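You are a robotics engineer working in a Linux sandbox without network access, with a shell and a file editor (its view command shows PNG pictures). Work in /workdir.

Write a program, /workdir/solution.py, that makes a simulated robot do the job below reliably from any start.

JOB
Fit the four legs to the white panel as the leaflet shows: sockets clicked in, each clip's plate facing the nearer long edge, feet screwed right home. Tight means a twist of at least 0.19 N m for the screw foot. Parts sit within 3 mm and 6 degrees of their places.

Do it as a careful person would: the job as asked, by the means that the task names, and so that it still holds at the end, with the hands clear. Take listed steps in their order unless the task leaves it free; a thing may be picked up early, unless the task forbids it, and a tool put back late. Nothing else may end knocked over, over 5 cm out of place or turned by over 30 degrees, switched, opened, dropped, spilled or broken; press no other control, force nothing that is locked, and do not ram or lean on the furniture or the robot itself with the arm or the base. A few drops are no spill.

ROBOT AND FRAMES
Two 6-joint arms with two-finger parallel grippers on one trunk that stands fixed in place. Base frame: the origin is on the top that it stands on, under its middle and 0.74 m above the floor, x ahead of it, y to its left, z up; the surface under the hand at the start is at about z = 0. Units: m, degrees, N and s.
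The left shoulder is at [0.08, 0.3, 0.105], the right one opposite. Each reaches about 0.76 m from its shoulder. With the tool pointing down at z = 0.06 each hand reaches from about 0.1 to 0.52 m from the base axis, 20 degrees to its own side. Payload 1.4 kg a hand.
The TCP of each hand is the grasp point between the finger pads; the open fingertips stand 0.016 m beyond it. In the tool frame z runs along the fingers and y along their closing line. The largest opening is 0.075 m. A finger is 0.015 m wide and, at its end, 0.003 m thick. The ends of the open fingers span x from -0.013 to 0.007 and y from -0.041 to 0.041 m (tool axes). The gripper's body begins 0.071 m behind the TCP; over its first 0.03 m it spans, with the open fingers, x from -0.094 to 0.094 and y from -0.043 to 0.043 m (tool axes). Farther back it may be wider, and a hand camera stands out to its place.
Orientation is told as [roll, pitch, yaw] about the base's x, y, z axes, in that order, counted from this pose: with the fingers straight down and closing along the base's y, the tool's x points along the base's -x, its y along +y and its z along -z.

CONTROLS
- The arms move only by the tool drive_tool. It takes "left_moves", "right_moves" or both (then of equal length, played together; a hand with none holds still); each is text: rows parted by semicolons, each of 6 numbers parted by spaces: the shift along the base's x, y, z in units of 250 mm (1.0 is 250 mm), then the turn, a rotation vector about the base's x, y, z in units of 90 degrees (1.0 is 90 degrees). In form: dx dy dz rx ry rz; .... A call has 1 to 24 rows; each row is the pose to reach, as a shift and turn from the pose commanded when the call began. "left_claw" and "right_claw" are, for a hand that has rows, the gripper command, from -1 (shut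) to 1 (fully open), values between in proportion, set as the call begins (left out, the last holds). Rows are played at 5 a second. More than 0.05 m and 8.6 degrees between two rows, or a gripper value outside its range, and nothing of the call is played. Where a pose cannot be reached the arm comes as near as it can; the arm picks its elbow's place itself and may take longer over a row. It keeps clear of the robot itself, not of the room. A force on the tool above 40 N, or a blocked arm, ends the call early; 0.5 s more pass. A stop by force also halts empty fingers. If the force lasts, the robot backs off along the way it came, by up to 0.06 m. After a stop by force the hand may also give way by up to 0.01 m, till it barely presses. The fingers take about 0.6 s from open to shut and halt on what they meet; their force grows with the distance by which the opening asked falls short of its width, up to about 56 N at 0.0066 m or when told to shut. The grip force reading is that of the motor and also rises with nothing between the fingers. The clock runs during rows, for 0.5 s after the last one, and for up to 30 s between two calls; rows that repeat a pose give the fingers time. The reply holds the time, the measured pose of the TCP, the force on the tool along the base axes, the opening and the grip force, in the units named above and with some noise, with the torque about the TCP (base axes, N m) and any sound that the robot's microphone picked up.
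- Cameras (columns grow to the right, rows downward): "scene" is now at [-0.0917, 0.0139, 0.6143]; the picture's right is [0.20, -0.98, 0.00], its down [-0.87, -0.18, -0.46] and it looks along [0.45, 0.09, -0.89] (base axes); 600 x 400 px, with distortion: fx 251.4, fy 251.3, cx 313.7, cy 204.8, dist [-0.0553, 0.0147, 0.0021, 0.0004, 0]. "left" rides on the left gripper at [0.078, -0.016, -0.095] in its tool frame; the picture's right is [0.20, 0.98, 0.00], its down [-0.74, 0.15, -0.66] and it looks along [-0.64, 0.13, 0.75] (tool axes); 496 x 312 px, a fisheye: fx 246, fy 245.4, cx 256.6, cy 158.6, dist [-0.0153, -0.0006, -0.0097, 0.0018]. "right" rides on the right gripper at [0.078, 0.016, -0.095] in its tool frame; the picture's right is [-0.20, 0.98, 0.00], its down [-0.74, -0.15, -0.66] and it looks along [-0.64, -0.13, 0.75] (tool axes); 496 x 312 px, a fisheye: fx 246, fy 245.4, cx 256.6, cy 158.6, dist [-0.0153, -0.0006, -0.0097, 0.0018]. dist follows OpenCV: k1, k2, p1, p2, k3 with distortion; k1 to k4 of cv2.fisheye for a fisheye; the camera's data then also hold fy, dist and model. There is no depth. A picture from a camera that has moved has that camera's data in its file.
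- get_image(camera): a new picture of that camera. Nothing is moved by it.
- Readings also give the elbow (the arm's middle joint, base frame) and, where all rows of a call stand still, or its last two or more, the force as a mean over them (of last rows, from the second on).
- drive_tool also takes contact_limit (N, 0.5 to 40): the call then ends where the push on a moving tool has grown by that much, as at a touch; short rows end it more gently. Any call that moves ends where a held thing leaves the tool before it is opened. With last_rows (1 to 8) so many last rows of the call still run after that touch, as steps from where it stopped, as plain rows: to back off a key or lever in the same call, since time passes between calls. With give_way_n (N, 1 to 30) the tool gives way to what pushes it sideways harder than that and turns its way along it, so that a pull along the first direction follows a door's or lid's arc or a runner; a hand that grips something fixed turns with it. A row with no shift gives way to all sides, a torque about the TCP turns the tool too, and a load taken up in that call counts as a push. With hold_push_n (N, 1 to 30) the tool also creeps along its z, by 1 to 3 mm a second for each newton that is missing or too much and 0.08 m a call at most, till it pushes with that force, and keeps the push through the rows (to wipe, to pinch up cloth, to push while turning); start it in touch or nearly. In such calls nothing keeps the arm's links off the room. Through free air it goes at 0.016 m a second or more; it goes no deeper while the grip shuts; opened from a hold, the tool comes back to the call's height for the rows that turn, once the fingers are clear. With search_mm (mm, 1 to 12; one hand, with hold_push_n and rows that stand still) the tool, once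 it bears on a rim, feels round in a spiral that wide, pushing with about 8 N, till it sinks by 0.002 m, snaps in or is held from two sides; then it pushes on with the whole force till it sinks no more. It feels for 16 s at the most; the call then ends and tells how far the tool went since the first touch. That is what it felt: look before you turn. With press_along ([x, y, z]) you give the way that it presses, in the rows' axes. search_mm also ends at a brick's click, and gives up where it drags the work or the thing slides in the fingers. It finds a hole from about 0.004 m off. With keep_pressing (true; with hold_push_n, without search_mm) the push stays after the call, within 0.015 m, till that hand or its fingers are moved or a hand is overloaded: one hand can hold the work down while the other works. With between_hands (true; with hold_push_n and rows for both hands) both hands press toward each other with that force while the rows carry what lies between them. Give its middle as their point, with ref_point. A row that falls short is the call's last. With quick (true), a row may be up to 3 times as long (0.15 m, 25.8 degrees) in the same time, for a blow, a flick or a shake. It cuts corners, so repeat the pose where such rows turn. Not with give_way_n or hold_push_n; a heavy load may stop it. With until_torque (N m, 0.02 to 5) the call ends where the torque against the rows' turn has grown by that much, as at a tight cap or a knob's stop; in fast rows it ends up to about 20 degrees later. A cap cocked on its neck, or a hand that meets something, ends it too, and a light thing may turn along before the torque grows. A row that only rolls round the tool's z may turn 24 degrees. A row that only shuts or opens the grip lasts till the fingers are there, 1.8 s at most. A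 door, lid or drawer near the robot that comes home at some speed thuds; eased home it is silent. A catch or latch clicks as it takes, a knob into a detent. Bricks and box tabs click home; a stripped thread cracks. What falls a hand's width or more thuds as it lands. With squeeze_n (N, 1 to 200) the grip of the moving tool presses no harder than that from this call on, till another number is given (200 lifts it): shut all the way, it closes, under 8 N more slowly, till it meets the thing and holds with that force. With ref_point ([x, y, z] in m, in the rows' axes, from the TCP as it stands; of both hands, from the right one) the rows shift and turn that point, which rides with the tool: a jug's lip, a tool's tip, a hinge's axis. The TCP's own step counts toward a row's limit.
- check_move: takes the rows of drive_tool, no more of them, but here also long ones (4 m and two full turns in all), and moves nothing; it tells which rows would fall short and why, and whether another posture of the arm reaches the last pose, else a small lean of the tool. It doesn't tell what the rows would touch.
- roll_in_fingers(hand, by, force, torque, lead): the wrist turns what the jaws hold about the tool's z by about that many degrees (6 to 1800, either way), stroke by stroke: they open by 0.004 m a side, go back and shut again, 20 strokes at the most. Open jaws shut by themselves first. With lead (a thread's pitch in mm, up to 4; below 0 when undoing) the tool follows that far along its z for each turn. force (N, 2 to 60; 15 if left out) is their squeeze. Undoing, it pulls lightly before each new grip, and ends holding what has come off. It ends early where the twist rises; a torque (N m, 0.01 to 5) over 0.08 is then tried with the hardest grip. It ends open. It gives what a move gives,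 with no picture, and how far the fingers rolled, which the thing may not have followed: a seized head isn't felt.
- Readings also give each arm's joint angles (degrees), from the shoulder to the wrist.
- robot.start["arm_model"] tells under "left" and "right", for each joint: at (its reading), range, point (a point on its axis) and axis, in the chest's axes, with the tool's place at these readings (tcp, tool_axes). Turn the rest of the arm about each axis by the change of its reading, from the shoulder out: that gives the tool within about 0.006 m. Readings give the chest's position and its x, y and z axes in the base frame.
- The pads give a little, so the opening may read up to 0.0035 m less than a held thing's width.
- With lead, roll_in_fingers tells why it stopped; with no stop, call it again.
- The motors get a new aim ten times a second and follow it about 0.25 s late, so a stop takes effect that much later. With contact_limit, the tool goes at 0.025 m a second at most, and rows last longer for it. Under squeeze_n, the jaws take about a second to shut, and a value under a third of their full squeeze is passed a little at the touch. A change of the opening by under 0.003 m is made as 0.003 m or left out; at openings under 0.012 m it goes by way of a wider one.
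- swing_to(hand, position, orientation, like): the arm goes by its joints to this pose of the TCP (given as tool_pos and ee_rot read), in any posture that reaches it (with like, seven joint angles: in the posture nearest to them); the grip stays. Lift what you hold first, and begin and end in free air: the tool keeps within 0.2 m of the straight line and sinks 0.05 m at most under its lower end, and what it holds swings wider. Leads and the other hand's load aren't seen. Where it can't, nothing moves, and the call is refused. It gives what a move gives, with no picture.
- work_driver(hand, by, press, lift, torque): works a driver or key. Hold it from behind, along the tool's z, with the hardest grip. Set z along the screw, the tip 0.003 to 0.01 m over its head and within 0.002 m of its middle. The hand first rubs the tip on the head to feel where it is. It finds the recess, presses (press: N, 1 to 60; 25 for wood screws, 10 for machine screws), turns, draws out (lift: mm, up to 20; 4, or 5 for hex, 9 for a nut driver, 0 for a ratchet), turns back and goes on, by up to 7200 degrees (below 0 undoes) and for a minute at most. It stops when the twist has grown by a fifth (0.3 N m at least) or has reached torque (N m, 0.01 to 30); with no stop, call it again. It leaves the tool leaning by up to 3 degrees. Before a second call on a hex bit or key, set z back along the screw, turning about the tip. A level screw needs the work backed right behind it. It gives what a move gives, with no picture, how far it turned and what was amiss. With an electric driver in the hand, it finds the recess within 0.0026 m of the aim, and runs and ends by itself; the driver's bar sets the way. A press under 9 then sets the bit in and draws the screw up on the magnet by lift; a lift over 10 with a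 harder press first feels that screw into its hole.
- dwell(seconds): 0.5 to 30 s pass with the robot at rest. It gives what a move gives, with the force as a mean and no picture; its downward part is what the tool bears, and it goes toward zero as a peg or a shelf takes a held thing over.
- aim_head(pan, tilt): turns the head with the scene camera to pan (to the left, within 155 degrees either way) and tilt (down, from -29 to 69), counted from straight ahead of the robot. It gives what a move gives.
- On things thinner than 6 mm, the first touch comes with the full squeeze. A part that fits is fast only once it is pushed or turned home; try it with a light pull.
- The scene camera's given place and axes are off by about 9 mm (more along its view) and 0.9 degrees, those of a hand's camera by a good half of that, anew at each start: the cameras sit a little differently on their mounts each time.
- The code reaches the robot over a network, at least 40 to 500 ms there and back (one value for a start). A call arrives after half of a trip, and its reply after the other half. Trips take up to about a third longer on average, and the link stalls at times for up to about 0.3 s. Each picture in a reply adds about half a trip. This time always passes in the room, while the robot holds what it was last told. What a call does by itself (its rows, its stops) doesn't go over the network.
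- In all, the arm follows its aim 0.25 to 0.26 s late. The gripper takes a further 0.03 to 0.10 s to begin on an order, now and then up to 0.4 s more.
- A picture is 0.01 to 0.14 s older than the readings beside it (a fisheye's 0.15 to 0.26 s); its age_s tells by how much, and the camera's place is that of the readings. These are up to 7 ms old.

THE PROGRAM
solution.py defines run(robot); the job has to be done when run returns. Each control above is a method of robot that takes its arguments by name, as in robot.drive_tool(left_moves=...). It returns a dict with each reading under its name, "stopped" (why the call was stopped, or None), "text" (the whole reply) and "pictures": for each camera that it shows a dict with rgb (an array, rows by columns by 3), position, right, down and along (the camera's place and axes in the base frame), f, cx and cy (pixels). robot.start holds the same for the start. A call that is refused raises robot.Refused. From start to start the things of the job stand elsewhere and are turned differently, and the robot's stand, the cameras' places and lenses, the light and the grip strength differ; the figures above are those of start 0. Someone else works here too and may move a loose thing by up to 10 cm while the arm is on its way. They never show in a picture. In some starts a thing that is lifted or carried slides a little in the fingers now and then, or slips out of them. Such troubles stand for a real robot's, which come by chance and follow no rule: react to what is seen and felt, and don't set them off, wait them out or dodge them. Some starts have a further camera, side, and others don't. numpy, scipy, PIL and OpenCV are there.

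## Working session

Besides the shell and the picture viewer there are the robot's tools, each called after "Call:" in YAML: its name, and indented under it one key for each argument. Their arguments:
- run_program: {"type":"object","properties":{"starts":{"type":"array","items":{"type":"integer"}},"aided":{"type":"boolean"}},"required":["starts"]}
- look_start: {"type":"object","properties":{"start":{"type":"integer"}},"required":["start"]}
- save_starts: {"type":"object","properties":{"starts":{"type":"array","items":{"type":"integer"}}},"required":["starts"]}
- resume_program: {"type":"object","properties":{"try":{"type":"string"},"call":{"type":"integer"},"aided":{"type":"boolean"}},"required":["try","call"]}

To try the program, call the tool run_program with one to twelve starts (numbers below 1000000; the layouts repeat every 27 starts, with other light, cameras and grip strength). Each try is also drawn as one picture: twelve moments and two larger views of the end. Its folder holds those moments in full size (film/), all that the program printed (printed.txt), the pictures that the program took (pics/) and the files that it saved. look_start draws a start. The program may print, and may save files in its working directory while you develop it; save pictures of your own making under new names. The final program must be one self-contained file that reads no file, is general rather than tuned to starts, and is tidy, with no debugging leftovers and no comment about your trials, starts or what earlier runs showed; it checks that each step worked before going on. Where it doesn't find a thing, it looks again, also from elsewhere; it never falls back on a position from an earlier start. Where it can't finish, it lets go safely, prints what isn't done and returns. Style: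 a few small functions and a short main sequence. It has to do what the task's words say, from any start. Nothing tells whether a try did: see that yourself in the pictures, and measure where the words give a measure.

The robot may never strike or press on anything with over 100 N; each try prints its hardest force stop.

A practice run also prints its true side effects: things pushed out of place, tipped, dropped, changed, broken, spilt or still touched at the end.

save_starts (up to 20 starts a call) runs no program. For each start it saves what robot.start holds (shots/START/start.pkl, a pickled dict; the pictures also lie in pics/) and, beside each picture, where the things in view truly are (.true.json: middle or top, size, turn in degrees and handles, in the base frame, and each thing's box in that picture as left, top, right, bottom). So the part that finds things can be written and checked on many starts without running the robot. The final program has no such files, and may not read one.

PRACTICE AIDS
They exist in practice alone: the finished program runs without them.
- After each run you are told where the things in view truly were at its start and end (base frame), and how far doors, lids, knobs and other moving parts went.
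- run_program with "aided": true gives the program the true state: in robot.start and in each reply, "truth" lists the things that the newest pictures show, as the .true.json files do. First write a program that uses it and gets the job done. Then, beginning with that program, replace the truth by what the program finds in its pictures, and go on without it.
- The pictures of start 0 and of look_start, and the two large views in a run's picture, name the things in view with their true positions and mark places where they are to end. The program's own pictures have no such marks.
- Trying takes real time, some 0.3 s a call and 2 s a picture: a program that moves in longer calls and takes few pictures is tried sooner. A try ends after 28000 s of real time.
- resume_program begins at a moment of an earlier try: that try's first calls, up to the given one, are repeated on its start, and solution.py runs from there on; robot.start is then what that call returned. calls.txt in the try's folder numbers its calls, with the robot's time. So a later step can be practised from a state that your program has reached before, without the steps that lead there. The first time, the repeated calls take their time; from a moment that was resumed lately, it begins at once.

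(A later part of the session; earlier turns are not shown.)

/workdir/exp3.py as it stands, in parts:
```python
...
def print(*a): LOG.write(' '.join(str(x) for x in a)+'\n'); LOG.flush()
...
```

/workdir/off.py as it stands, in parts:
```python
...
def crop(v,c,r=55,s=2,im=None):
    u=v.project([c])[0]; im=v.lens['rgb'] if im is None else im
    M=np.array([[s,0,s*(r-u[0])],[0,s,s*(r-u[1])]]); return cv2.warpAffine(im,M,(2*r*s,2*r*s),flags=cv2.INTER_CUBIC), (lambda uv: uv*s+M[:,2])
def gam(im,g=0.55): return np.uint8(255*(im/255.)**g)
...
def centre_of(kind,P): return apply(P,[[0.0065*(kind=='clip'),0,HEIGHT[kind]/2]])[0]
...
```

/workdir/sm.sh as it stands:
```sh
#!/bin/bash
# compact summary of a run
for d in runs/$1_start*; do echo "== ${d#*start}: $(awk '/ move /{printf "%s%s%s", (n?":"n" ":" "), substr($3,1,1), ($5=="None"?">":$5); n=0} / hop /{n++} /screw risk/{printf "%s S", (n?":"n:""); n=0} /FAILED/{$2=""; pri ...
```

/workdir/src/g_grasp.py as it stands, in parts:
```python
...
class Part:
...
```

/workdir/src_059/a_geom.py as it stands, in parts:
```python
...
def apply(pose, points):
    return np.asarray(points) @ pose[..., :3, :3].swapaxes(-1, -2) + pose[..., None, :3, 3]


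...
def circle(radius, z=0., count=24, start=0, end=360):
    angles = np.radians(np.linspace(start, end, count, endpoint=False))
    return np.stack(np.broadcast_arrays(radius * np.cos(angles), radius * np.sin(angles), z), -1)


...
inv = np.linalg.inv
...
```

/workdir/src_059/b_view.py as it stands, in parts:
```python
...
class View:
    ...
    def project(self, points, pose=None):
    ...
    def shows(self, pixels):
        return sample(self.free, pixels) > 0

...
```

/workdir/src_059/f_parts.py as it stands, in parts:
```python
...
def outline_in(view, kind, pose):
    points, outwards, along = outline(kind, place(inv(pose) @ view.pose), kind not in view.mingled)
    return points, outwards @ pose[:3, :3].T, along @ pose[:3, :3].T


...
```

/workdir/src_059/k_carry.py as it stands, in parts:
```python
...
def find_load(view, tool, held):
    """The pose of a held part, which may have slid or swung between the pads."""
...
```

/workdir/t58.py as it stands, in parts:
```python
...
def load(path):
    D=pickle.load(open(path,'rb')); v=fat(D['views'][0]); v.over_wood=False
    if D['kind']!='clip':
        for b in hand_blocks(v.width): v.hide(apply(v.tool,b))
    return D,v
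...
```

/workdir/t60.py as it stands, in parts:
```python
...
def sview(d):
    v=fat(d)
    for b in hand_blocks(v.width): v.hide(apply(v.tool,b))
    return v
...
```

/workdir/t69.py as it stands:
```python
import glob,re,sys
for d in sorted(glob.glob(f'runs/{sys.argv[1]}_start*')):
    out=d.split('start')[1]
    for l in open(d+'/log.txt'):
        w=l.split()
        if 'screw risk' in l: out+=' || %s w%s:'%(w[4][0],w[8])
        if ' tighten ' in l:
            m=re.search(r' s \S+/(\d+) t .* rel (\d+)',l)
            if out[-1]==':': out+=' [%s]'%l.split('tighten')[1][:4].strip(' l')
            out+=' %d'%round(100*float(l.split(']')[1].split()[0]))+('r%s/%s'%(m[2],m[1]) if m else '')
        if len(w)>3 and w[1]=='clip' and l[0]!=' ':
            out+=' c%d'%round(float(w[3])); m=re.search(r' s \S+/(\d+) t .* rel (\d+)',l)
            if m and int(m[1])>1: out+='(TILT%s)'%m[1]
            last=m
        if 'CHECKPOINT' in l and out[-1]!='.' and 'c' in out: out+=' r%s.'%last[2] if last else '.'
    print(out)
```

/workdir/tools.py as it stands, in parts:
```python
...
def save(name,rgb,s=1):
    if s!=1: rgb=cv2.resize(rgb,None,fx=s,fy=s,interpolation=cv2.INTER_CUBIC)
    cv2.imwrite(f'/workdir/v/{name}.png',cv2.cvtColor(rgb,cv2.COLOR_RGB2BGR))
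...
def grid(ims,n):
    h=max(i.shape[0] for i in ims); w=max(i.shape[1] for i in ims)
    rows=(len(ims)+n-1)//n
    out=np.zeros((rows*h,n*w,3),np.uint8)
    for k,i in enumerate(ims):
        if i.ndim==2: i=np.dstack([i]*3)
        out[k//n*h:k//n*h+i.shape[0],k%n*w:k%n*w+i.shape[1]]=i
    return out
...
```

Call:
run_program:
  starts: [417,418,419,420,421,422,423,424,425,426,427,428]
  aided: true

```text
start 417: the program ran to its end; ended at 3689 s after 2469 calls; force stops 0; side effects: none; picture: runs/062_start417/film.png
truly, at the start (base frame, m): leg tube middle [0.449, 0.416, 0.048], turned -33.0 degrees; plinth clip middle [0.259, 0.005, 0.035], turned -90.0 degrees; plinth clip middle [0.286, -0.074, 0.039], turned -51.0 degrees; leg tube middle [0.201, 0.629, 0.048], turned 20.0 degrees; plinth clip middle [0.365, -0.084, 0.035], turned 99.0 degrees; leg tube middle [0.014, 0.474, 0.048], turned -21.0 degrees; plinth clip middle [0.259, -0.22, 0.035], turned -90.0 degrees; leg socket middle [0.265, 0.495, 0.034], turned -90.0 degrees; screw foot middle [0.142, 0.07, 0.019], turned 170.0 degrees; leg socket middle [0.414, 0.542, 0.022], turned 130.0 degrees; screw foot middle [0.437, 0.036, 0.019], turned 38.0 degrees; leg socket middle [0.265, 0.645, 0.034], turned -90.0 degrees; screw foot middle [0.172, -0.235, 0.019], turned -4.0 degrees; leg socket middle [0.363, 0.727, 0.034], turned 23.0 degrees; screw foot middle [0.402, -0.272, 0.02], turned 138.0 degrees; leaflet middle [0.608, 0.209, 0.133], turned -84.0 degrees
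truly, at the end (base frame, m): leg tube middle [0.265, 0.15, 0.07], turned -29.0 degrees; plinth clip middle [0.259, 0.35, 0.055], turned -91.0 degrees; leg tube middle [0.265, 0.35, 0.07], turned 38.0 degrees; plinth clip middle [0.259, 0.15, 0.055], turned -91.0 degrees; leg tube middle [0.405, 0.35, 0.071], turned 2.0 degrees; plinth clip middle [0.412, 0.35, 0.055], turned 87.0 degrees; leg tube middle [0.405, 0.15, 0.07], turned -132.0 degrees; plinth clip middle [0.411, 0.15, 0.055], turned 89.0 degrees; leg socket middle [0.265, 0.35, 0.026], turned -123.0 degrees; screw foot middle [0.405, 0.35, 0.114], turned -92.0 degrees; leg socket middle [0.405, 0.15, 0.026], turned 106.0 degrees; screw foot middle [0.405, 0.15, 0.114], turned 86.0 degrees; leg socket middle [0.265, 0.15, 0.026], turned 179.0 degrees; screw foot middle [0.265, 0.35, 0.114], turned -149.0 degrees; leg socket middle [0.405, 0.35, 0.026], turned -27.0 degrees; screw foot middle [0.265, 0.15, 0.114], turned -99.0 degrees
All four legs are fitted.

start 418: the program ran to its end; ended at 2172 s after 1717 calls; force stops 0; side effects: none; picture: runs/062_start418/film.png
truly, at the start (base frame, m): leg tube middle [0.271, 0.443, 0.048], turned -108.0 degrees; plinth clip middle [0.344, -0.011, 0.035], turned -109.0 degrees; leg tube middle [0.051, 0.612, 0.048], turned -85.0 degrees; plinth clip middle [0.259, -0.07, 0.035], turned -90.0 degrees; leg tube middle [0.47, 0.805, 0.048], turned -84.0 degrees; plinth clip middle [0.31, -0.131, 0.035], turned -78.0 degrees; leg tube middle [0.059, 0.542, 0.048], turned 137.0 degrees; plinth clip middle [0.275, -0.215, 0.04], turned -48.0 degrees; leg socket middle [0.167, 0.539, 0.02], turned 24.0 degrees; screw foot middle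 [0.51, -0.189, 0.019], turned -87.0 degrees; leg socket middle [0.265, 0.57, 0.034], turned -90.0 degrees; screw foot middle [0.41, -0.144, 0.02], turned -55.0 degrees; leg socket middle [0.265, 0.72, 0.034], turned 42.0 degrees; screw foot middle [0.151, 0.025, 0.019], turned 101.0 degrees; leg socket middle [0.268, 0.818, 0.02], turned -74.0 degrees; screw foot middle [0.304, -0.322, 0.019], turned 1.0 degrees
truly, at the end (base frame, m): leg tube middle [0.265, 0.15, 0.07], turned -119.0 degrees; plinth clip middle [0.258, 0.35, 0.055], turned -90.0 degrees; leg tube middle [0.405, 0.35, 0.07], turned -174.0 degrees; plinth clip middle [0.259, 0.15, 0.055], turned -91.0 degrees; leg tube middle [0.265, 0.35, 0.07], turned -119.0 degrees; plinth clip middle [0.411, 0.15, 0.055], turned 89.0 degrees; leg tube middle [0.405, 0.15, 0.07], turned 17.0 degrees; plinth clip middle [0.411, 0.35, 0.055], turned 89.0 degrees; leg socket middle [0.265, 0.15, 0.026], turned -87.0 degrees; screw foot middle [0.265, 0.15, 0.114], turned 23.0 degrees; leg socket middle [0.265, 0.35, 0.026], turned -120.0 degrees; screw foot middle [0.405, 0.15, 0.114], turned -35.0 degrees; leg socket middle [0.405, 0.35, 0.026], turned -22.0 degrees; screw foot middle [0.406, 0.35, 0.114], turned 171.0 degrees; leg socket middle [0.405, 0.15, 0.026], turned -169.0 degrees; screw foot middle [0.265, 0.35, 0.114], turned -143.0 degrees
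All four legs are fitted.

start 419: the program ran to its end; ended at 2222 s after 1840 calls; force stops 0; side effects: none; picture: runs/062_start419/film.png
truly, at the start (base frame, m): leg tube middle [0.481, 0.415, 0.048], turned 134.0 degrees; plinth clip middle [0.351, -0.155, 0.035], turned -65.0 degrees; leg tube middle [0.516, 0.673, 0.048], turned -125.0 degrees; plinth clip middle [0.259, -0.17, 0.035], turned -90.0 degrees; leg tube middle [0.452, 0.643, 0.048], turned 153.0 degrees; plinth clip middle [0.289, -0.254, 0.038], turned 62.0 degrees; leg tube middle [0.25, 0.678, 0.048], turned 100.0 degrees; plinth clip middle [0.259, -0.32, 0.035], turned -90.0 degrees; leg socket middle [0.278, 0.33, 0.02], turned -156.0 degrees; screw foot middle [0.404, -0.04, 0.02], turned -114.0 degrees; leg socket middle [0.206, 0.43, 0.022], turned -135.0 degrees; screw foot middle [0.148, -0.336, 0.019], turned 168.0 degrees; leg socket middle [0.265, 0.545, 0.034], turned -90.0 degrees; screw foot middle [0.513, -0.118, 0.019], turned -160.0 degrees; leg socket middle [0.169, 0.625, 0.02], turned 145.0 degrees; screw foot middle [0.341, -0.397, 0.019], turned 52.0 degrees
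truly, at the end (base frame, m): leg tube middle [0.405, 0.25, 0.07], turned 105.0 degrees; plinth clip middle [0.258, 0.05, 0.055], turned -91.0 degrees; leg tube middle [0.265, 0.25, 0.07], turned -46.0 degrees; plinth clip middle [0.259, 0.25, 0.055], turned -91.0 degrees; leg tube middle [0.405, 0.05, 0.07], turned 113.0 degrees; plinth clip middle [0.412, 0.05, 0.055], turned 90.0 degrees; leg tube middle [0.265, 0.05, 0.07], turned 12.0 degrees; plinth clip middle [0.411, 0.25, 0.055], turned 89.0 degrees; leg socket middle [0.405, 0.25, 0.026], turned 121.0 degrees; screw foot middle [0.405, 0.25, 0.114], turned -62.0 degrees; leg socket middle [0.405, 0.05, 0.026], turned -80.0 degrees; screw foot middle [0.265, 0.25, 0.114], turned 80.0 degrees; leg socket middle [0.265, 0.25, 0.026], turned -150.0 degrees; screw foot middle [0.405, 0.05, 0.114], turned -120.0 degrees; leg socket middle [0.265, 0.05, 0.026], turned -5.0 degrees; screw foot middle [0.265, 0.05, 0.114], turned 167.0 degrees
All four legs are fitted.

start 420: the program ran to its end; ended at 2123 s after 1793 calls; force stops 0; side effects: none; picture: runs/062_start420/film.png
truly, at the start (base frame, m): leg tube middle [0.242, 0.384, 0.048], turned -23.0 degrees; plinth clip middle [0.317, -0.046, 0.035], turned 116.0 degrees; leg tube middle [0.398, 0.396, 0.048], turned -36.0 degrees; plinth clip middle [0.281, -0.13, 0.035], turned -97.0 degrees; leg tube middle [0.393, 0.49, 0.048], turned -151.0 degrees; plinth clip middle [0.21, -0.153, 0.038], turned 0.0 degrees; leg tube middle [0.428, 0.623, 0.048], turned -9.0 degrees; plinth clip middle [0.209, -0.27, 0.035], turned -90.0 degrees; leg socket middle [0.15, 0.447, 0.021], turned -100.0 degrees; screw foot middle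 [0.024, -0.163, 0.019], turned -64.0 degrees; leg socket middle [0.215, 0.52, 0.034], turned -90.0 degrees; screw foot middle [-0.02, 0.123, 0.019], turned -45.0 degrees; leg socket middle [0.122, 0.573, 0.02], turned -171.0 degrees; screw foot middle [0.311, -0.348, 0.019], turned 118.0 degrees; leg socket middle [0.15, 0.701, 0.021], turned 120.0 degrees; screw foot middle [0.472, -0.216, 0.019], turned 138.0 degrees
truly, at the end (base frame, m): leg tube middle [0.215, 0.1, 0.07], turned -82.0 degrees; plinth clip middle [0.362, 0.3, 0.055], turned 89.0 degrees; leg tube middle [0.355, 0.3, 0.07], turned -27.0 degrees; plinth clip middle [0.208, 0.1, 0.055], turned -89.0 degrees; leg tube middle [0.355, 0.1, 0.07], turned -177.0 degrees; plinth clip middle [0.361, 0.1, 0.055], turned 89.0 degrees; leg tube middle [0.215, 0.3, 0.07], turned 18.0 degrees; plinth clip middle [0.209, 0.3, 0.055], turned -92.0 degrees; leg socket middle [0.215, 0.3, 0.026], turned -163.0 degrees; screw foot middle [0.215, 0.3, 0.114], turned -19.0 degrees; leg socket middle [0.215, 0.1, 0.026], turned 148.0 degrees; screw foot middle [0.355, 0.3, 0.114], turned 76.0 degrees; leg socket middle [0.355, 0.3, 0.026], turned 98.0 degrees; screw foot middle [0.355, 0.1, 0.114], turned -127.0 degrees; leg socket middle [0.355, 0.1, 0.026], turned -96.0 degrees; screw foot middle [0.215, 0.1, 0.114], turned -130.0 degrees
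All four legs are fitted.

start 421: the program ran to its end; ended at 2779 s after 1765 calls; force stops 0; side effects: none; picture: runs/062_start421/film.png
truly, at the start (base frame, m): leg tube middle [0.042, 0.571, 0.048], turned -125.0 degrees; plinth clip middle [0.259, -0.095, 0.035], turned -90.0 degrees; leg tube middle [0.554, 0.44, 0.048], turned -113.0 degrees; plinth clip middle [0.287, -0.161, 0.038], turned 104.0 degrees; leg tube middle [0.452, 0.695, 0.048], turned -72.0 degrees; plinth clip middle [0.242, -0.243, 0.038], turned 0.0 degrees; leg tube middle [0.324, 0.715, 0.048], turned 35.0 degrees; plinth clip middle [0.309, -0.319, 0.035], turned -29.0 degrees; leg socket middle [0.191, 0.433, 0.02], turned 76.0 degrees; screw foot middle [0.408, -0.033, 0.019], turned -177.0 degrees; leg socket middle [0.265, 0.47, 0.034], turned -90.0 degrees; screw foot middle [0.206, -0.351, 0.02], turned 104.0 degrees; leg socket middle [0.157, 0.541, 0.02], turned 79.0 degrees; screw foot middle [0.159, -0.067, 0.019], turned -99.0 degrees; leg socket middle [0.225, 0.706, 0.02], turned 170.0 degrees; screw foot middle [0.301, -0.43, 0.019], turned 15.0 degrees
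truly, at the end (base frame, m): leg tube middle [0.265, 0.05, 0.07], turned 118.0 degrees; plinth clip middle [0.259, 0.25, 0.055], turned -90.0 degrees; leg tube middle [0.405, 0.05, 0.07], turned -132.0 degrees; plinth clip middle [0.412, 0.05, 0.055], turned 91.0 degrees; leg tube middle [0.265, 0.25, 0.07], turned -67.0 degrees; plinth clip middle [0.412, 0.25, 0.055], turned 90.0 degrees; leg tube middle [0.405, 0.25, 0.07], turned -1.0 degrees; plinth clip middle [0.258, 0.05, 0.055], turned -89.0 degrees; leg socket middle [0.405, 0.05, 0.026], turned -31.0 degrees; screw foot middle [0.405, 0.25, 0.114], turned -95.0 degrees; leg socket middle [0.265, 0.25, 0.026], turned -136.0 degrees; screw foot middle [0.265, 0.25, 0.114], turned -3.0 degrees; leg socket middle [0.265, 0.05, 0.026], turned -51.0 degrees; screw foot middle [0.265, 0.05, 0.114], turned -46.0 degrees; leg socket middle [0.405, 0.25, 0.026], turned 93.0 degrees; screw foot middle [0.405, 0.05, 0.114], turned 116.0 degrees
All four legs are fitted.

start 422: the program ran to its end; ended at 2518 s after 1755 calls; force stops 0; side effects: none; picture: runs/062_start422/film.png
truly, at the start (base frame, m): leg tube middle [0.476, 0.363, 0.048], turned 44.0 degrees; plinth clip middle [0.259, -0.145, 0.035], turned -90.0 degrees; leg tube middle [0.073, 0.506, 0.048], turned -152.0 degrees; plinth clip middle [0.262, -0.221, 0.035], turned -88.0 degrees; leg tube middle [0.514, 0.519, 0.048], turned -113.0 degrees; plinth clip middle [0.261, -0.294, 0.035], turned -93.0 degrees; leg tube middle [0.411, 0.464, 0.048], turned 156.0 degrees; plinth clip middle [0.259, -0.37, 0.035], turned -90.0 degrees; leg socket middle [0.196, 0.331, 0.02], turned 39.0 degrees; screw foot middle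 [0.43, -0.176, 0.019], turned 26.0 degrees; leg socket middle [0.205, 0.417, 0.022], turned -118.0 degrees; screw foot middle [0.424, -0.34, 0.019], turned 76.0 degrees; leg socket middle [0.265, 0.495, 0.034], turned -90.0 degrees; screw foot middle [0.148, -0.085, 0.019], turned 98.0 degrees; screw foot middle [0.154, -0.248, 0.019], turned -148.0 degrees; leaflet middle [0.642, 0.066, 0.133], turned -72.0 degrees
truly, at the end (base frame, m): leg tube middle [0.265, 0.0, 0.07], turned 19.0 degrees; plinth clip middle [0.259, 0.2, 0.055], turned -90.0 degrees; leg tube middle [0.265, 0.2, 0.07], turned 136.0 degrees; plinth clip middle [0.259, 0.0, 0.055], turned -92.0 degrees; leg tube middle [0.405, 0.0, 0.07], turned -138.0 degrees; plinth clip middle [0.411, 0.2, 0.055], turned 89.0 degrees; leg tube middle [0.405, 0.2, 0.07], turned 107.0 degrees; plinth clip middle [0.411, 0.0, 0.055], turned 88.0 degrees; leg socket middle [0.405, 0.0, 0.026], turned -80.0 degrees; screw foot middle [0.405, 0.0, 0.114], turned 80.0 degrees; leg socket middle [0.265, 0.0, 0.026], turned 82.0 degrees; screw foot middle [0.265, 0.0, 0.114], turned 180.0 degrees; leg socket middle [0.265, 0.2, 0.026], turned -170.0 degrees; screw foot middle [0.405, 0.2, 0.114], turned 150.0 degrees; leg socket middle [0.405, 0.2, 0.026], turned -16.0 degrees; screw foot middle [0.265, 0.2, 0.114], turned 39.0 degrees
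All four legs are fitted.

start 423: the program ran to its end; ended at 2328 s after 1734 calls; force stops 0; side effects: none; picture: runs/062_start423/film.png
truly, at the start (base frame, m): leg tube middle [0.087, 0.67, 0.048], turned 141.0 degrees; plinth clip middle [0.331, -0.039, 0.035], turned -22.0 degrees; leg tube middle [0.413, 0.797, 0.048], turned -116.0 degrees; plinth clip middle [0.259, -0.12, 0.035], turned -90.0 degrees; leg tube middle [0.24, 0.772, 0.048], turned -102.0 degrees; plinth clip middle [0.296, -0.186, 0.038], turned -63.0 degrees; leg tube middle [0.494, 0.493, 0.048], turned -9.0 degrees; plinth clip middle [0.259, -0.27, 0.035], turned -90.0 degrees; leg socket middle [0.225, 0.392, 0.022], turned -135.0 degrees; screw foot middle [0.388, -0.376, 0.019], turned 84.0 degrees; leg socket middle [0.265, 0.52, 0.034], turned -90.0 degrees; screw foot middle [0.424, -0.158, 0.019], turned -113.0 degrees; leg socket middle [0.172, 0.552, 0.02], turned 127.0 degrees; screw foot middle [0.455, 0.013, 0.019], turned -42.0 degrees; leg socket middle [0.265, 0.67, 0.034], turned -90.0 degrees; screw foot middle [0.102, 0.03, 0.019], turned -38.0 degrees
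truly, at the end (base frame, m): leg tube middle [0.265, 0.1, 0.07], turned 63.0 degrees; plinth clip middle [0.411, 0.3, 0.055], turned 89.0 degrees; leg tube middle [0.265, 0.3, 0.07], turned -86.0 degrees; plinth clip middle [0.259, 0.301, 0.055], turned -92.0 degrees; leg tube middle [0.405, 0.1, 0.07], turned 155.0 degrees; plinth clip middle [0.259, 0.1, 0.055], turned -91.0 degrees; leg tube middle [0.405, 0.3, 0.07], turned 42.0 degrees; plinth clip middle [0.411, 0.1, 0.055], turned 89.0 degrees; leg socket middle [0.405, 0.1, 0.026], turned -79.0 degrees; screw foot middle [0.265, 0.1, 0.114], turned -155.0 degrees; leg socket middle [0.265, 0.3, 0.026], turned -122.0 degrees; screw foot middle [0.405, 0.1, 0.114], turned -86.0 degrees; leg socket middle [0.405, 0.3, 0.026], turned 56.0 degrees; screw foot middle [0.405, 0.3, 0.114], turned 69.0 degrees; leg socket middle [0.265, 0.1, 0.026], turned 169.0 degrees; screw foot middle [0.265, 0.3, 0.114], turned 163.0 degrees
All four legs are fitted.

start 424: the program ran to its end; ended at 2443 s after 2034 calls; force stops 0; side effects: none; picture: runs/062_start424/film.png
truly, at the start (base frame, m): leg tube middle [0.447, 0.491, 0.048], turned -123.0 degrees; plinth clip middle [0.382, -0.023, 0.035], turned 115.0 degrees; leg tube middle [0.355, 0.57, 0.048], turned -90.0 degrees; plinth clip middle [0.259, -0.07, 0.035], turned -90.0 degrees; leg tube middle [0.121, 0.439, 0.048], turned 42.0 degrees; plinth clip middle [0.259, -0.145, 0.035], turned -90.0 degrees; leg tube middle [0.142, 0.578, 0.048], turned 159.0 degrees; plinth clip middle [0.333, -0.217, 0.035], turned 81.0 degrees; leg socket middle [0.207, 0.462, 0.022], turned -13.0 degrees; screw foot middle [0.089, 0.083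, 0.019], turned 73.0 degrees; leg socket middle [0.265, 0.57, 0.034], turned -90.0 degrees; screw foot middle [0.11, -0.176, 0.019], turned -20.0 degrees; leg socket middle [0.265, 0.645, 0.034], turned -90.0 degrees; screw foot middle [0.467, 0.041, 0.019], turned 81.0 degrees; leg socket middle [0.274, 0.789, 0.02], turned -145.0 degrees; screw foot middle [0.164, -0.08, 0.019], turned -86.0 degrees
truly, at the end (base frame, m): leg tube middle [0.265, 0.15, 0.07], turned -160.0 degrees; plinth clip middle [0.411, 0.35, 0.055], turned 89.0 degrees; leg tube middle [0.405, 0.35, 0.07], turned -75.0 degrees; plinth clip middle [0.258, 0.35, 0.055], turned -89.0 degrees; leg tube middle [0.265, 0.35, 0.071], turned -2.0 degrees; plinth clip middle [0.259, 0.15, 0.055], turned -90.0 degrees; leg tube middle [0.405, 0.15, 0.07], turned 60.0 degrees; plinth clip middle [0.411, 0.15, 0.055], turned 89.0 degrees; leg socket middle [0.405, 0.15, 0.026], turned -104.0 degrees; screw foot middle [0.405, 0.15, 0.114], turned 178.0 degrees; leg socket middle [0.265, 0.15, 0.026], turned 149.0 degrees; screw foot middle [0.265, 0.35, 0.114], turned 154.0 degrees; leg socket middle [0.265, 0.35, 0.026], turned -129.0 degrees; screw foot middle [0.265, 0.15, 0.114], turned 114.0 degrees; leg socket middle [0.405, 0.35, 0.026], turned 88.0 degrees; screw foot middle [0.405, 0.35, 0.114], turned 40.0 degrees
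All four legs are fitted.

start 425: the program ran to its end; ended at 2031 s after 1694 calls; force stops 0; side effects: none; picture: runs/062_start425/film.png
truly, at the start (base frame, m): leg tube middle [0.216, 0.331, 0.048], turned -8.0 degrees; plinth clip middle [0.259, -0.095, 0.035], turned -90.0 degrees; leg tube middle [0.411, 0.411, 0.048], turned 6.0 degrees; plinth clip middle [0.259, -0.17, 0.035], turned -90.0 degrees; leg tube middle [0.335, 0.713, 0.048], turned 110.0 degrees; plinth clip middle [0.259, -0.245, 0.035], turned -90.0 degrees; leg tube middle [0.411, 0.645, 0.048], turned -113.0 degrees; plinth clip middle [0.321, -0.307, 0.035], turned 180.0 degrees; leg socket middle [0.307, 0.351, 0.033], turned 130.0 degrees; screw foot middle [0.371, -0.016, 0.019], turned 99.0 degrees; leg socket middle [0.171, 0.469, 0.02], turned -106.0 degrees; screw foot middle [0.223, -0.388, 0.019], turned -67.0 degrees; leg socket middle [0.17, 0.579, 0.02], turned 116.0 degrees; screw foot middle [0.429, -0.342, 0.019], turned 52.0 degrees; leg socket middle [0.232, 0.682, 0.021], turned -176.0 degrees; screw foot middle [0.151, -0.107, 0.019], turned -12.0 degrees
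truly, at the end (base frame, m): leg tube middle [0.265, 0.25, 0.07], turned -19.0 degrees; plinth clip middle [0.259, 0.25, 0.055], turned -92.0 degrees; leg tube middle [0.265, 0.05, 0.07], turned -27.0 degrees; plinth clip middle [0.259, 0.05, 0.055], turned -90.0 degrees; leg tube middle [0.405, 0.05, 0.07], turned 43.0 degrees; plinth clip middle [0.412, 0.25, 0.055], turned 88.0 degrees; leg tube middle [0.405, 0.25, 0.071], turned -126.0 degrees; plinth clip middle [0.412, 0.05, 0.055], turned 87.0 degrees; leg socket middle [0.265, 0.25, 0.026], turned 140.0 degrees; screw foot middle [0.265, 0.25, 0.114], turned 60.0 degrees; leg socket middle [0.405, 0.25, 0.026], turned 152.0 degrees; screw foot middle [0.405, 0.25, 0.114], turned 159.0 degrees; leg socket middle [0.265, 0.05, 0.026], turned -14.0 degrees; screw foot middle [0.405, 0.05, 0.114], turned 146.0 degrees; leg socket middle [0.405, 0.05, 0.026], turned 9.0 degrees; screw foot middle [0.265, 0.05, 0.114], turned 59.0 degrees
All four legs are fitted.

start 426: the program ran to its end; ended at 2824 s after 1976 calls; force stops 0; side effects: none; picture: runs/062_start426/film.png
truly, at the start (base frame, m): leg tube middle [0.419, 0.579, 0.048], turned -65.0 degrees; plinth clip middle [0.209, -0.045, 0.035], turned -90.0 degrees; leg tube middle [0.112, 0.397, 0.048], turned 84.0 degrees; plinth clip middle [0.244, -0.116, 0.038], turned -149.0 degrees; leg tube middle [0.277, 0.727, 0.048], turned -31.0 degrees; plinth clip middle [0.209, -0.195, 0.035], turned -90.0 degrees; leg tube middle [0.217, 0.763, 0.048], turned 122.0 degrees; plinth clip middle [0.291, -0.268, 0.035], turned 66.0 degrees; leg socket middle [0.364, 0.412, 0.022], turned 80.0 degrees; screw foot middle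 [0.19, 0.032, 0.019], turned -75.0 degrees; leg socket middle [0.215, 0.52, 0.034], turned -90.0 degrees; screw foot middle [0.377, -0.244, 0.019], turned 61.0 degrees; leg socket middle [0.215, 0.595, 0.034], turned -90.0 degrees; leg socket middle [0.151, 0.675, 0.021], turned 60.0 degrees; screw foot middle [0.104, 0.005, 0.019], turned -105.0 degrees; leaflet middle [0.584, 0.287, 0.133], turned -73.0 degrees
truly, at the end (base frame, m): leg tube middle [0.355, 0.3, 0.071], turned -45.0 degrees; plinth clip middle [0.209, 0.3, 0.055], turned -93.0 degrees; leg tube middle [0.215, 0.3, 0.07], turned 85.0 degrees; plinth clip middle [0.209, 0.1, 0.055], turned -90.0 degrees; leg tube middle [0.355, 0.1, 0.07], turned -84.0 degrees; plinth clip middle [0.361, 0.3, 0.055], turned 91.0 degrees; leg tube middle [0.215, 0.1, 0.07], turned 52.0 degrees; plinth clip middle [0.362, 0.1, 0.055], turned 90.0 degrees; leg socket middle [0.355, 0.1, 0.026], turned -23.0 degrees; screw foot middle [0.355, 0.1, 0.114], turned -64.0 degrees; leg socket middle [0.215, 0.1, 0.026], turned 161.0 degrees; screw foot middle [0.215, 0.1, 0.114], turned 170.0 degrees; leg socket middle [0.355, 0.3, 0.026], turned -161.0 degrees; screw foot middle [0.215, 0.3, 0.114], turned -141.0 degrees; leg socket middle [0.215, 0.3, 0.026], turned -106.0 degrees; screw foot middle [0.355, 0.3, 0.114], turned -88.0 degrees
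All four legs are fitted.

start 427: the program ran to its end; ended at 2311 s after 1615 calls; force stops 0; side effects: none; picture: runs/062_start427/film.png
truly, at the start (base frame, m): leg tube middle [0.551, 0.442, 0.048], turned 93.0 degrees; plinth clip middle [0.259, 0.005, 0.035], turned -90.0 degrees; leg tube middle [0.168, 0.509, 0.048], turned 114.0 degrees; plinth clip middle [0.261, -0.069, 0.035], turned -87.0 degrees; leg tube middle [0.386, 0.436, 0.048], turned -42.0 degrees; plinth clip middle [0.278, -0.136, 0.038], turned 155.0 degrees; leg tube middle [0.564, 0.716, 0.048], turned -162.0 degrees; plinth clip middle [0.317, -0.211, 0.035], turned -82.0 degrees; leg socket middle [0.265, 0.495, 0.034], turned -90.0 degrees; screw foot middle [0.448, -0.104, 0.019], turned 22.0 degrees; leg socket middle [0.192, 0.603, 0.02], turned 168.0 degrees; screw foot middle [0.305, 0.083, 0.02], turned -27.0 degrees; leg socket middle [0.193, 0.695, 0.02], turned -127.0 degrees; screw foot middle [0.479, 0.038, 0.019], turned 141.0 degrees; leg socket middle [0.316, 0.811, 0.02], turned 119.0 degrees; screw foot middle [0.102, 0.045, 0.019], turned 33.0 degrees
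truly, at the end (base frame, m): leg tube middle [0.265, 0.15, 0.07], turned 71.0 degrees; plinth clip middle [0.259, 0.35, 0.055], turned -92.0 degrees; leg tube middle [0.405, 0.15, 0.071], turned 58.0 degrees; plinth clip middle [0.412, 0.35, 0.055], turned 90.0 degrees; leg tube middle [0.405, 0.35, 0.07], turned -22.0 degrees; plinth clip middle [0.258, 0.15, 0.055], turned -91.0 degrees; leg tube middle [0.265, 0.35, 0.07], turned -139.0 degrees; plinth clip middle [0.412, 0.15, 0.055], turned 90.0 degrees; leg socket middle [0.265, 0.15, 0.026], turned 174.0 degrees; screw foot middle [0.405, 0.15, 0.114], turned 77.0 degrees; leg socket middle [0.405, 0.35, 0.026], turned 72.0 degrees; screw foot middle [0.265, 0.35, 0.114], turned 14.0 degrees; leg socket middle [0.265, 0.35, 0.026], turned 168.0 degrees; screw foot middle [0.405, 0.35, 0.114], turned -148.0 degrees; leg socket middle [0.405, 0.15, 0.026], turned 22.0 degrees; screw foot middle [0.265, 0.15, 0.114], turned 159.0 degrees
All four legs are fitted.

start 428: the program ran to its end; ended at 2079 s after 1736 calls; force stops 0; side effects: none; picture: runs/062_start428/film.png
truly, at the start (base frame, m): leg tube middle [0.459, 0.35, 0.048], turned 72.0 degrees; plinth clip middle [0.259, -0.095, 0.035], turned -90.0 degrees; leg tube middle [0.301, 0.341, 0.048], turned -77.0 degrees; plinth clip middle [0.232, -0.161, 0.036], turned 14.0 degrees; leg tube middle [0.179, 0.303, 0.048], turned -105.0 degrees; plinth clip middle [0.259, -0.245, 0.035], turned -90.0 degrees; leg tube middle [0.499, 0.52, 0.048], turned -35.0 degrees; plinth clip middle [0.259, -0.32, 0.035], turned -90.0 degrees; screw foot middle [0.553, -0.151, 0.019], turned 28.0 degrees; leg socket middle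 [0.16, 0.502, 0.02], turned 137.0 degrees; screw foot middle [0.192, -0.021, 0.019], turned -1.0 degrees; leg socket middle [0.171, 0.592, 0.02], turned 105.0 degrees; screw foot middle [0.234, -0.402, 0.019], turned 141.0 degrees; leg socket middle [0.209, 0.688, 0.02], turned 83.0 degrees; screw foot middle [0.06, -0.122, 0.019], turned -77.0 degrees; leaflet middle [0.603, 0.223, 0.133], turned -90.0 degrees
truly, at the end (base frame, m): leg tube middle [0.405, 0.25, 0.07], turned 94.0 degrees; plinth clip middle [0.259, 0.25, 0.055], turned -89.0 degrees; leg tube middle [0.265, 0.05, 0.071], turned -105.0 degrees; plinth clip middle [0.258, 0.05, 0.055], turned -90.0 degrees; leg tube middle [0.265, 0.25, 0.07], turned -151.0 degrees; plinth clip middle [0.411, 0.25, 0.055], turned 92.0 degrees; leg tube middle [0.405, 0.05, 0.07], turned -96.0 degrees; plinth clip middle [0.411, 0.05, 0.055], turned 88.0 degrees; leg socket middle [0.405, 0.05, 0.026], turned -55.0 degrees; screw foot middle [0.405, 0.05, 0.114], turned 66.0 degrees; leg socket middle [0.265, 0.05, 0.026], turned 11.0 degrees; screw foot middle [0.265, 0.05, 0.114], turned 74.0 degrees; leg socket middle [0.265, 0.25, 0.026], turned 26.0 degrees; screw foot middle [0.265, 0.25, 0.114], turned -23.0 degrees; leg socket middle [0.405, 0.25, 0.026], turned -6.0 degrees; screw foot middle [0.405, 0.25, 0.114], turned 66.0 degrees
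All four legs are fitted.
```

```bash
cd /workdir; cp -r src src_062; ./sm.sh 062 | cut -c1-420; python t69.py 062 | tail -15
```

```text
== 417:  s3:1 s2:3 s1:1 s0 [977  a socket does not go into its place]:31 s0:1 t1:2 t2:1 t0:1 t3:1 c3:1 c1:1 c2:1 c> c0:1 f1:1 S f0:1 S f2:1 S f> f3:2 S
== 418:  s3:1 s2:1 s1:1 s0:1 t1:2 t2:1 t0:1 t3:2 c3:1 c2:1 c1:1 c> c0:1 f1:1 S f0:1 S f2:1 S f> f3:1 S
== 419:  s3:1 s2:1 s1:1 s0:1 t2:1 t1:1 t0 [522  no tube can be got to its place]:2 t3:1 c2:2 c0:1 c> c3:1 c> c1:2 f2:1 S f1:1 S f0:1 S f> f3:1 S
== 420:  s2:1 s1:2 s0:1 s3:1 t1:1 t0:1 t2:1 t3:1 c2:2 c1:2 c0:10 c> c3:2 f2:1 S f0:1 S f1:1 S f> f3:1 S
== 421:  s3:1 s2:1 s1:1 s0 !358:2 t2:1 t1:1 t0:1 t3:1 c3:1 c2:1 c0:1 c> c1:7 f2:1 S f1:1 S f0:1 S f> f3:1 S
== 422:  s3:1 s1:1 s2:1 s0:1 t1:1 t2:3 t3:1 t0:1 c2:1 c3:1 c> c1:2 c> c0:1 f1:1 S f2:1 S f0:1 S f> f3:1 S
== 423:  s3:1 s2:1 s1:1 s0:1 t2:1 t1:1 t0:1 t3:2 c1:1 c3:2 c2:1 c> c0:1 f2:1 S f1:1 S f0:1 S f3:1 S
== 424:  s3:1 s2:1 s1:6 s0:1 t1:1 t0:1 t2:1 t3:1 c3:1 c1:9 c2:1 c0:17 f1:1 S f2:1 S f0:1 S f> f3:1 S
== 425:  s3:1 s2:1 s1:1 s0:1 t2:1 t1:1 t0:1 t3:2 c3:1 c2:3 c> c1:1 c> c0:1 f2:1 S f0:1 S f> f1:1 S f3:1 S
== 426:  s2:1 s1:1 s3:1 s0:5 t1:1 t0:1 t2:1 t3:1 c2:1 c0:6 c3:1 c> c1:4 f2:1 S f1 [1240  a foot cannot be grasped] f0:1 S f1:1 S f> f3:1 S
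== 427:  s2:1 s3:1 s1:1 s0:1 t1:1 t0:1 t2:1 t3:1 c3:1 c2:1 c1:2 c> c0:1 f1:1 S f0:1 S f2:1 S f3:1 S
== 428:  s3:1 s2:4 s1:1 s0:1 t2:1 t1:1 t0:1 t3:1 c3:1 c2:1 c> c1:1 c> c0:1 f2:1 S f0:1 S f1:1 S f> f3:1 S
417 || l w0: [289] 22r266/1 32r266/1 c-2 r266. || l w0: [241] 23r217/1 30r217/1 c-2 r218. || l w0: [313] 24r290/1 35r291/2 c-5 c-5 c-4 c-1 r290. || l w-30: [195] 22r173/2 30r174/2 c-3 c-3 c0 r173.
418 || l w0: [8] 21r345/1 31r345/1 29r345/1 c-5 c-1 r345. || l w0: [331] 21r308/1 28r308/1 27r308/1 c-4 c-1 r308. || l w0: [165] 24r142/1 29r142/1 c-4 c-3 c-1 r142. || l w0: [358] 23r336/1 35r337/1 c0 r336.
419 || l w0: [177] 24r155/1 31r155/1 c-2 r155. || l w0: [215] 21r193/1 26r192/1 24r193/1 c-3 c-1 r193. || l w0: [149] 25r127/1 28r127/1 c1 r127. || l w0: [149] 22r127/2 27r127/2 28r127/2 c-31 c-30 c-30 c-7 c-1 r126.
420 || l w0: [334] 23r311/1 30r312/1 c1 r312. || l w0: [73] 22r50/1 30r50/1 c-7 c0 r50. || l w0: [126] 25r102/1 31r103/1 c-1 r103. || l w60: [345] 21r323/1 28r323/1 26r323/2 c-52 c-20 c-1 r323.
421 || l w0: [219] 26r196/1 30r196/2 c0 r196. || l w0: [288] 26r266/1 28r266/1 c0 r266. || l w0: [272] 25r248/1 25r248/1 c1 r248. || l w0: [85] 27r65/2 34r64/2 c-10 c-8 c-5 c0 r64.
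422 || l w0: [64] 20r43/1 28r43/1 25r42/1 c-5 c-1 r43. || l w0: [181] 28r161/1 35r161/1 c-2 r161. || l w0: [241] 22r218/2 24r218/2 c-5 c-1 r218. || l w0: [283] 28r262/1 30r263/1 c-5 c-1 r263.
423 || l w0: [162] 23r142/1 26r142/1 c-6 c-1 r142. || l w0: [49] 26r27/1 28r27/1 c-27 c-9 c-9 c-1 r27. || l w0: [141] 19r118/2 27r119/2 25r119/2 c-11 c-1 r119. || l w-30: [270] 25r249/2 34r249/2 c-4 c-3 c-2 r249.
424 || l w0: [137] 24r115/1 25r115/1 c-5 c-5 c-4 c-1 r115. || l w0: [295] 26r273/1 36r273/1 c-3 c-1 r274. || l w0: [142] 22r119/1 29r119/1 30r118/1 c-5 c-5 c-1 r118. || l w0: [178] 28r156/1 33r156/1 c2 r156.
425 || l w0: [108] 27r86/1 26r86/1 c-4 c-3 c-1 r86. || l w0: [125] 26r102/1 27r102/2 c-2 r103. || l w0: [307] 23r285/1 31r285/2 c-2 r285. || l w0: [101] 24r79/1 30r79/1 c-5 c-1 r79.
426 || l w0: [139] 23r118/1 23r118/1 c-7 c-1 r118. || l w0: [42] 24r19/1 32r20/1 c1 r20. || l w0: [339] 25r317/1 30r317/2 c-5 c1 r317. || l w-60: [157] 22r134/2 30r135/2 c-11 c-4 c-2 r134.
427 || l w0: [256] 26 28 c0 r234. || l w0: [42] 25r18/1 32r19/1 c0 r19. || l w0: [112] 24r89/1 30r89/1 c-2 r88. || l w0: [175] 21r154/1 33r154/1 30r153/1 c-8 c-1 r153.
428 || l w0: [201] 22r179/1 28r178/1 c-1 r179. || l w0: [184] 26r162/1 21r162/2 25r162/2 c-18 c-2 r162. || l w0: [353] 24r332/1 35r332/1 c7 c5 c1 r332. || l w0: [150] 27r128/1 31r127/1 c12 c5 c-1 r128.
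```

```bash
cd /workdir && awk '/^[0-9]/{c=$1} c>=300&&c<=1150' runs/062_start417/log.txt | grep -v "site\|push\|fits\|^   [a-z]* \[" | cut -c1-150 | head -90
```

```text
302   shut [-0.  -0.4 -0.9] [-0.  -0.4 -0.8] 38.9
307   load [-0.5  0.3  0.1] [-0.1  0.1  0. ] 38.9 [0.372 0.724 0.082] tilt 0 | ok off [10 -3  1] tilt 0 yaw 23
307   carry risk 2.531 [  8.   5. 109.  44.   1.   0.]
310   load [ 0.1  0.1 -0.2] [-0.   0.1  0. ] 38.9 [0.408 0.344 0.076] tilt 0 | ok off [ 6 -3  0] tilt 0 yaw -20
310   mouth 0.603 [ 0.9  1.5 -0.2]
323 !! drive_tool  heard: snap
325    hop [0.9 1.5] True [  0.4   1.3 -12.7] [-0.4  0.8  2.6]
333   fitted 0.7742 [1.4 1.3 0.5] [ 0.1 -0.2  0. ] [0.412 0.347 0.026] tilt 0 | ok off [ 7 -3  0] tilt 0 yaw -19
334 CHECKPOINT
334 move socket leg 0 risk 5.508 left [0.4264 0.5378 0.0189] direct
335   grasp lean 40 risk 5.508 [31. 44. 64. 69.  2. 30.]
338   look 0.7169 [0.424 0.539 0.021] tilt 34 | ok off [10 -3 -1] tilt 35 yaw 130
338   grasp lean 40 risk 5.69 [32. 44. 63. 70.  2. 30.]
341   look 0.708 [0.423 0.539 0.02 ] tilt 34 | ok off [ 9 -3 -2] tilt 35 yaw 130
341   grasp lean 40 risk 5.767 [32. 44. 63. 70.  3. 30.]
344   look 0.6776 [0.424 0.539 0.02 ] tilt 34 | ok off [10 -3 -2] tilt 35 yaw 130
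344   grasp lean 40 risk 5.74 [32. 44. 63. 70.  3. 30.]
356   shut [-2.3  0.8 -1. ] [-1.7  1.1 -0.6] 37.8
361   load [-1.7  0.6  1. ] [ 0.  -0.9 -0. ] 37.8 [0.426 0.541 0.069] tilt 33 | ok off [10 -2 -3] tilt 35 yaw 130
361   carry risk 4.317 [-14.   5. 112.  37.  28.  41.]
364   load [0.8 0.4 7.3] [-0.3 -3.3  0.2] 37.8 [0.411 0.148 0.07 ] tilt 3 | ok off [ 9 -8 -2] tilt 0 yaw 73
364   mouth 0.5305 [0.6 0.6 0.4]
381    hop [0.6 0.6] False [ 1.2  1.5 -3.4] [0.1 0.2 3.6]
396    hop [0.3 0. ] False [ 3.2 -1.  -3.6] [-0.9  0.8  0.9]
411    hop [ 0.6 -0.3] False [ 0.4  1.3 -3.4] [0.1 0.4 3.2]
427    hop [ 1.5 -0.3] False [ 2.2  0.4 -3.6] [0.2 0.2 3. ]
440   load [ 0.7 -0.5 -1.1] [-0.1  0.8  0. ] 37.8 [0.408 0.147 0.073] tilt 1 | ok off [ 7 -7 -2] tilt 3 yaw 72
440   mouth 0.5038 [ 1.3  0.4 -0. ]
459    hop [ 0.9 -1.2] False [ 3.  -0.6 -3.1] [1.6 0.4 6. ]
475    hop [2.7 1.8] False [ 4.9  1.9 -3.1] [-1.3 -0.4  4.1]
491    hop [-0.3 -0.3] False [ 2.3 -0.5 -3.2] [-0.7 -0.7  2.9]
505    hop [ 0.3 -1.5] False [ 2.2 -1.7 -2.9] [1.1 0.2 4.4]
518   load [ 0.5  0.3 -0.5] [ 0.1  0.9 -0.1] 37.8 [0.408 0.146 0.074] tilt 1 | ok off [ 7 -7 -2] tilt 3 yaw 72
518   mouth 0.5101 [0.7 0.1 0.2]
537    hop [-0.6  0. ] False [ 1.5 -0.  -2.8] [-0.8  0.3  3.1]
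552    hop [-0.9  0.6] False [-0.2  0.9 -2.8] [ 0.9 -0.4  5. ]
568    hop [-0.6 -1.5] False [ 1.6 -1.6 -3. ] [-0.1  0.1  3.2]
584    hop [-1.5 -0.9] False [ 2.6  0.2 -3.3] [-0.1 -0.6  3.9]
598   load [-0.   0.2  0.1] [ 0.1  0.5 -0.1] 37.8 [0.409 0.146 0.073] tilt 0 | ok off [ 8 -8 -2] tilt 3 yaw 72
598   mouth 0.5126 [ 1.1  0.4 -0. ]
617    hop [1.8 2.4] False [ 4.7  1.4 -3. ] [ 1.2 -0.3  4. ]
633    hop [0.3 2.7] False [ 2.6  2.6 -3.1] [-1.3 -0.8  1.7]
649    hop [-0.9  2.4] False [-0.5  2.7 -3. ] [0.1 0.  2.5]
665    hop [ 0.  -1.2] False [ 2.7 -0.7 -3.2] [-0.7 -0.4  3.3]
678   load [ 0.2  0.1 -0.3] [-0.2  0.4  0.2] 37.8 [0.408 0.146 0.073] tilt 0 | ok off [ 8 -8 -2] tilt 3 yaw 72
678   mouth 0.5121 [0.8 0.5 0. ]
697    hop [0.3 0. ] False [ 2.  -0.2 -3. ] [ 0.1 -1.3  4.1]
713    hop [-1.8  0.6] False [ 0.  -0.1 -2.8] [ 1.4 -0.1  2.8]
729    hop [1.2 1.8] False [ 3.   2.6 -3.2] [0.5 0.2 1.5]
745    hop [ 0.  -2.4] False [ 1.5 -1.6 -3.2] [ 0.5 -0.7  5.9]
759   load [-0.2 -0.1  0.2] [ 0.   0.3 -0. ] 37.8 [0.409 0.146 0.071] tilt 0 | ok off [ 8 -8 -2] tilt 3 yaw 72
759   mouth 0.513 [1.2 0.5 0.2]
777    hop [1.5 1.5] False [ 3.5  2.6 -3.2] [-0.1 -0.3  2.4]
793    hop [1.2 1.5] False [ 4.2  1.3 -3.1] [ 0.  -0.1  4.1]
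809    hop [0.9 3.3] False [ 2.9  3.8 -3. ] [ 1.2 -0.3  2.3]
825    hop [-1.5  1.2] False [-0.7  1.8 -3.1] [-1.2  0.1  2.7]
838   load [ 0.4 -0.1 -0.8] [ 0.1  0.3 -0.1] 37.8 [0.407 0.148 0.073] tilt 1 | ok off [ 7 -7 -2] tilt 3 yaw 72
838   mouth 0.5108 [1.  0.6 0.3]
857    hop [1.2 1.2] False [ 5.1 -0.  -2.8] [-0.7 -0.9  3.3]
873    hop [-1.2 -0.9] False [-0.1 -0.9 -2.9] [ 0.7 -0.5  4.4]
889    hop [1.5 1.2] False [ 4.9  0.7 -3.1] [-1.4  0.6  2.9]
905    hop [0.9 3.3] False [ 2.8  3.2 -2.8] [-0.7 -0.7  2.6]
919   load [ 3.  -0.5  4.2] [ 0.3  0.2 -0.3] 37.4 [0.409 0.146 0.068] tilt 0 | ok off [ 7 -8 -2] tilt 3 yaw 72
919   mouth 0.493 [1.1 0.3 0.1]
935    hop [1.2 0.6] False [ 4.2  1.1 -2.8] [-0.8 -1.1  3.2]
951    hop [2.1 0.9] False [ 4.8  3.  -3.1] [-1.5 -0.4  3.3]
967    hop [ 0.6 -2.7] False [ 4.4 -1.8 -6.1] [ 0.7 -1.4  1.1]
977 FAILED a socket does not go into its place
979   carry risk 0.006207 [55. 29. 78. 36.  2.  2.]
982   load [-0.1  0.2 -0. ] [-0.2  0.   0.2] 37.4 [0.373 0.718 0.081] tilt 1 | ok off [12  1  0] tilt 3 yaw -175
991   down [ 0.   1.6 -1.3] [-0.6 -2.1  0. ]
1083 survey
1084 CHECKPOINT
1084 move socket leg 0 risk 2.491 left [0.3692 0.7228 0.0352] direct
1086   grasp lean 25 risk 2.491 [55. 48. 53. 57.  3.  3.]
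1089   look 0.8447 [0.37  0.723 0.036] tilt 0 | ok off [ 9 -2  2] tilt 0 yaw -174
1089   grasp lean 25 risk 2.526 [54. 45. 58. 53.  1.  3.]
1092   look 0.8313 [0.37  0.723 0.036] tilt 0 | ok off [ 9 -2  2] tilt 0 yaw -174
1092   grasp lean 25 risk 2.522 [54. 45. 59. 53.  1.  3.]
1095   look 0.8364 [0.37  0.723 0.036] tilt 0 | ok off [ 9 -2  2] tilt 0 yaw -174
1095   grasp lean 25 risk 2.463 [54. 45. 59. 53.  1.  3.]
1102   shut [0.1 0.2 0.6] [0.5 1.5 1.8] 37.8
1107   load [-1.7  0.2 -0.2] [ 0.1 -0.3 -0. ] 37.8 [0.37  0.724 0.083] tilt 1 | ok off [ 9 -3  1] tilt 0 yaw -174
1107   carry risk 1.896 [-23.  10. 102.  45.   0.  -1.]
1110   load [-0.2 -0.1  0.4] [ 0.2  0.1 -0.1] 37.8 [0.41  0.149 0.077] tilt 0 | ok off [ 6 -4 -1] tilt 1 yaw 113
1110   mouth 0.4848 [ 0.7  0.7 -0.4]
1125 !! drive_tool  heard: snap
1127    hop [0.6 0.6] True [  1.9   0.6 -13.1] [ 2.  -1.8  3.6]
1135   fitted 0.776 [ 1.7  0.1 -0. ] [ 0.3 -0.7  0. ] [0.41  0.146 0.025] tilt 1 | ok off [ 5 -4  0] tilt 1 yaw 113
1136 CHECKPOINT
```

```bash
cd /workdir && awk '/^[0-9]/{c=$1} c>=364&&c<=430' runs/062_start417/log.txt | grep "push" | cut -c1-100 | head -24; ls runs/062_start417/shot_3[5-9]* runs/062_start417/shot_44*; python - <<'E'
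from t60 import *
ims=[]
def draw(v,P,kind,r=80,z=3):
    im,f=crop(v,centre_of(kind,P),r,z); im=gam(im,0.6); px=v.project(apply(P,outline_in(v,kind,P)[0]))
    for q,ok in zip(f(px),v.shows(px)): cv2.circle(im,tuple(np.int32(q.round())),1*int(ok),(255,0,0),-1)
    return im
for c in 361,364,440:
    D=pickle.load(open('runs/062_start417/shot_%d_load.pkl'%c,'rb')); v=sview(D['views'][0]); v.mingled=['socket']
    P=find_load(v,v.tool,Part('socket',inv(v.tool)@D['pose']))
    ims.append(draw(v,P,'socket')); print((inv(v.tool)@P).round(3))
tools.save('a',tools.grid(ims,3),1)
E
```

```text
374     push 10 [-0.6  1.5 -4.4] [-0.6  0.2  7.3]
375     push 18 [-2.1  3.  -5.8] [ 0.7 -0.9 16.2]
376     push 24 [ -5.5   4.4 -10.4] [ 1.4 -0.5 20.5]
377     push 30 [ -6.    5.3 -12.8] [ 1.9 -0.6 29.3]
378     push 33 [ -6.1   5.6 -13.1] [ 1.  -0.3 32.1]
379     push 36 [ -6.5   5.9 -13.6] [ 0.  -1.8 34. ]
389     push 10 [ 2.1 -0.7 -4.4] [ 1.5 -1.1 10.2]
390     push 18 [ 0.3  0.9 -6.1] [-0.8 -1.3 16. ]
391     push 24 [ -2.9   3.2 -11.9] [ 0.1 -0.6 21. ]
392     push 30 [ -3.5   4.2 -13.3] [ 0.3 -0.6 29.7]
393     push 33 [ -3.7   4.5 -13.7] [ 0.2 -2.  33.5]
394     push 36 [ -4.5   4.4 -14.2] [-1.2  1.9 34.7]
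404     push 10 [-1.2  2.  -4.5] [ 0.5 -0.2  8.6]
405     push 18 [-2.7  3.4 -5.9] [ 1.1  0.1 18.9]
406     push 24 [ -6.4   4.9 -11.9] [ 0.   0.1 21.9]
407     push 30 [ -6.6   6.  -12.7] [-1.   0.1 28.8]
408     push 33 [ -7.2   6.2 -13.2] [ 0.4  0.6 31.8]
409     push 36 [ -7.4   6.5 -13.7] [-0.1  0.6 34.2]
420     push 10 [ 0.3  1.3 -4.7] [1.5 0.8 9.5]
421     push 18 [-2.3  2.5 -6.3] [-0.9 -0.6 18. ]
422     push 24 [ -5.3   4.2 -12.2] [ 1.7 -0.1 21.2]
423     push 30 [ -6.1   5.  -13.2] [-0.2 -1.  28.9]
424     push 33 [ -6.2   5.3 -13.5] [-0.5  0.1 30.4]
425     push 36 [ -6.7   5.5 -13.9] [-1.4  0.  34.9]
runs/062_start417/shot_361_load.pkl
runs/062_start417/shot_364_load.pkl
runs/062_start417/shot_440_load.pkl
[[-0.781 -0.001 -0.625  0.013]
 [-0.001  1.     0.     0.001]
 [ 0.625  0.001 -0.781  0.033]
 [ 0.     0.     0.     1.   ]]
[[-0.815 -0.005 -0.579  0.014]
 [-0.001  1.    -0.007  0.001]
 [ 0.579 -0.005 -0.815  0.041]
 [ 0.     0.     0.     1.   ]]
[[-0.807 -0.005 -0.59   0.015]
 [-0.001  1.    -0.008  0.   ]
 [ 0.59  -0.006 -0.807  0.039]
 [ 0.     0.     0.     1.   ]]
```

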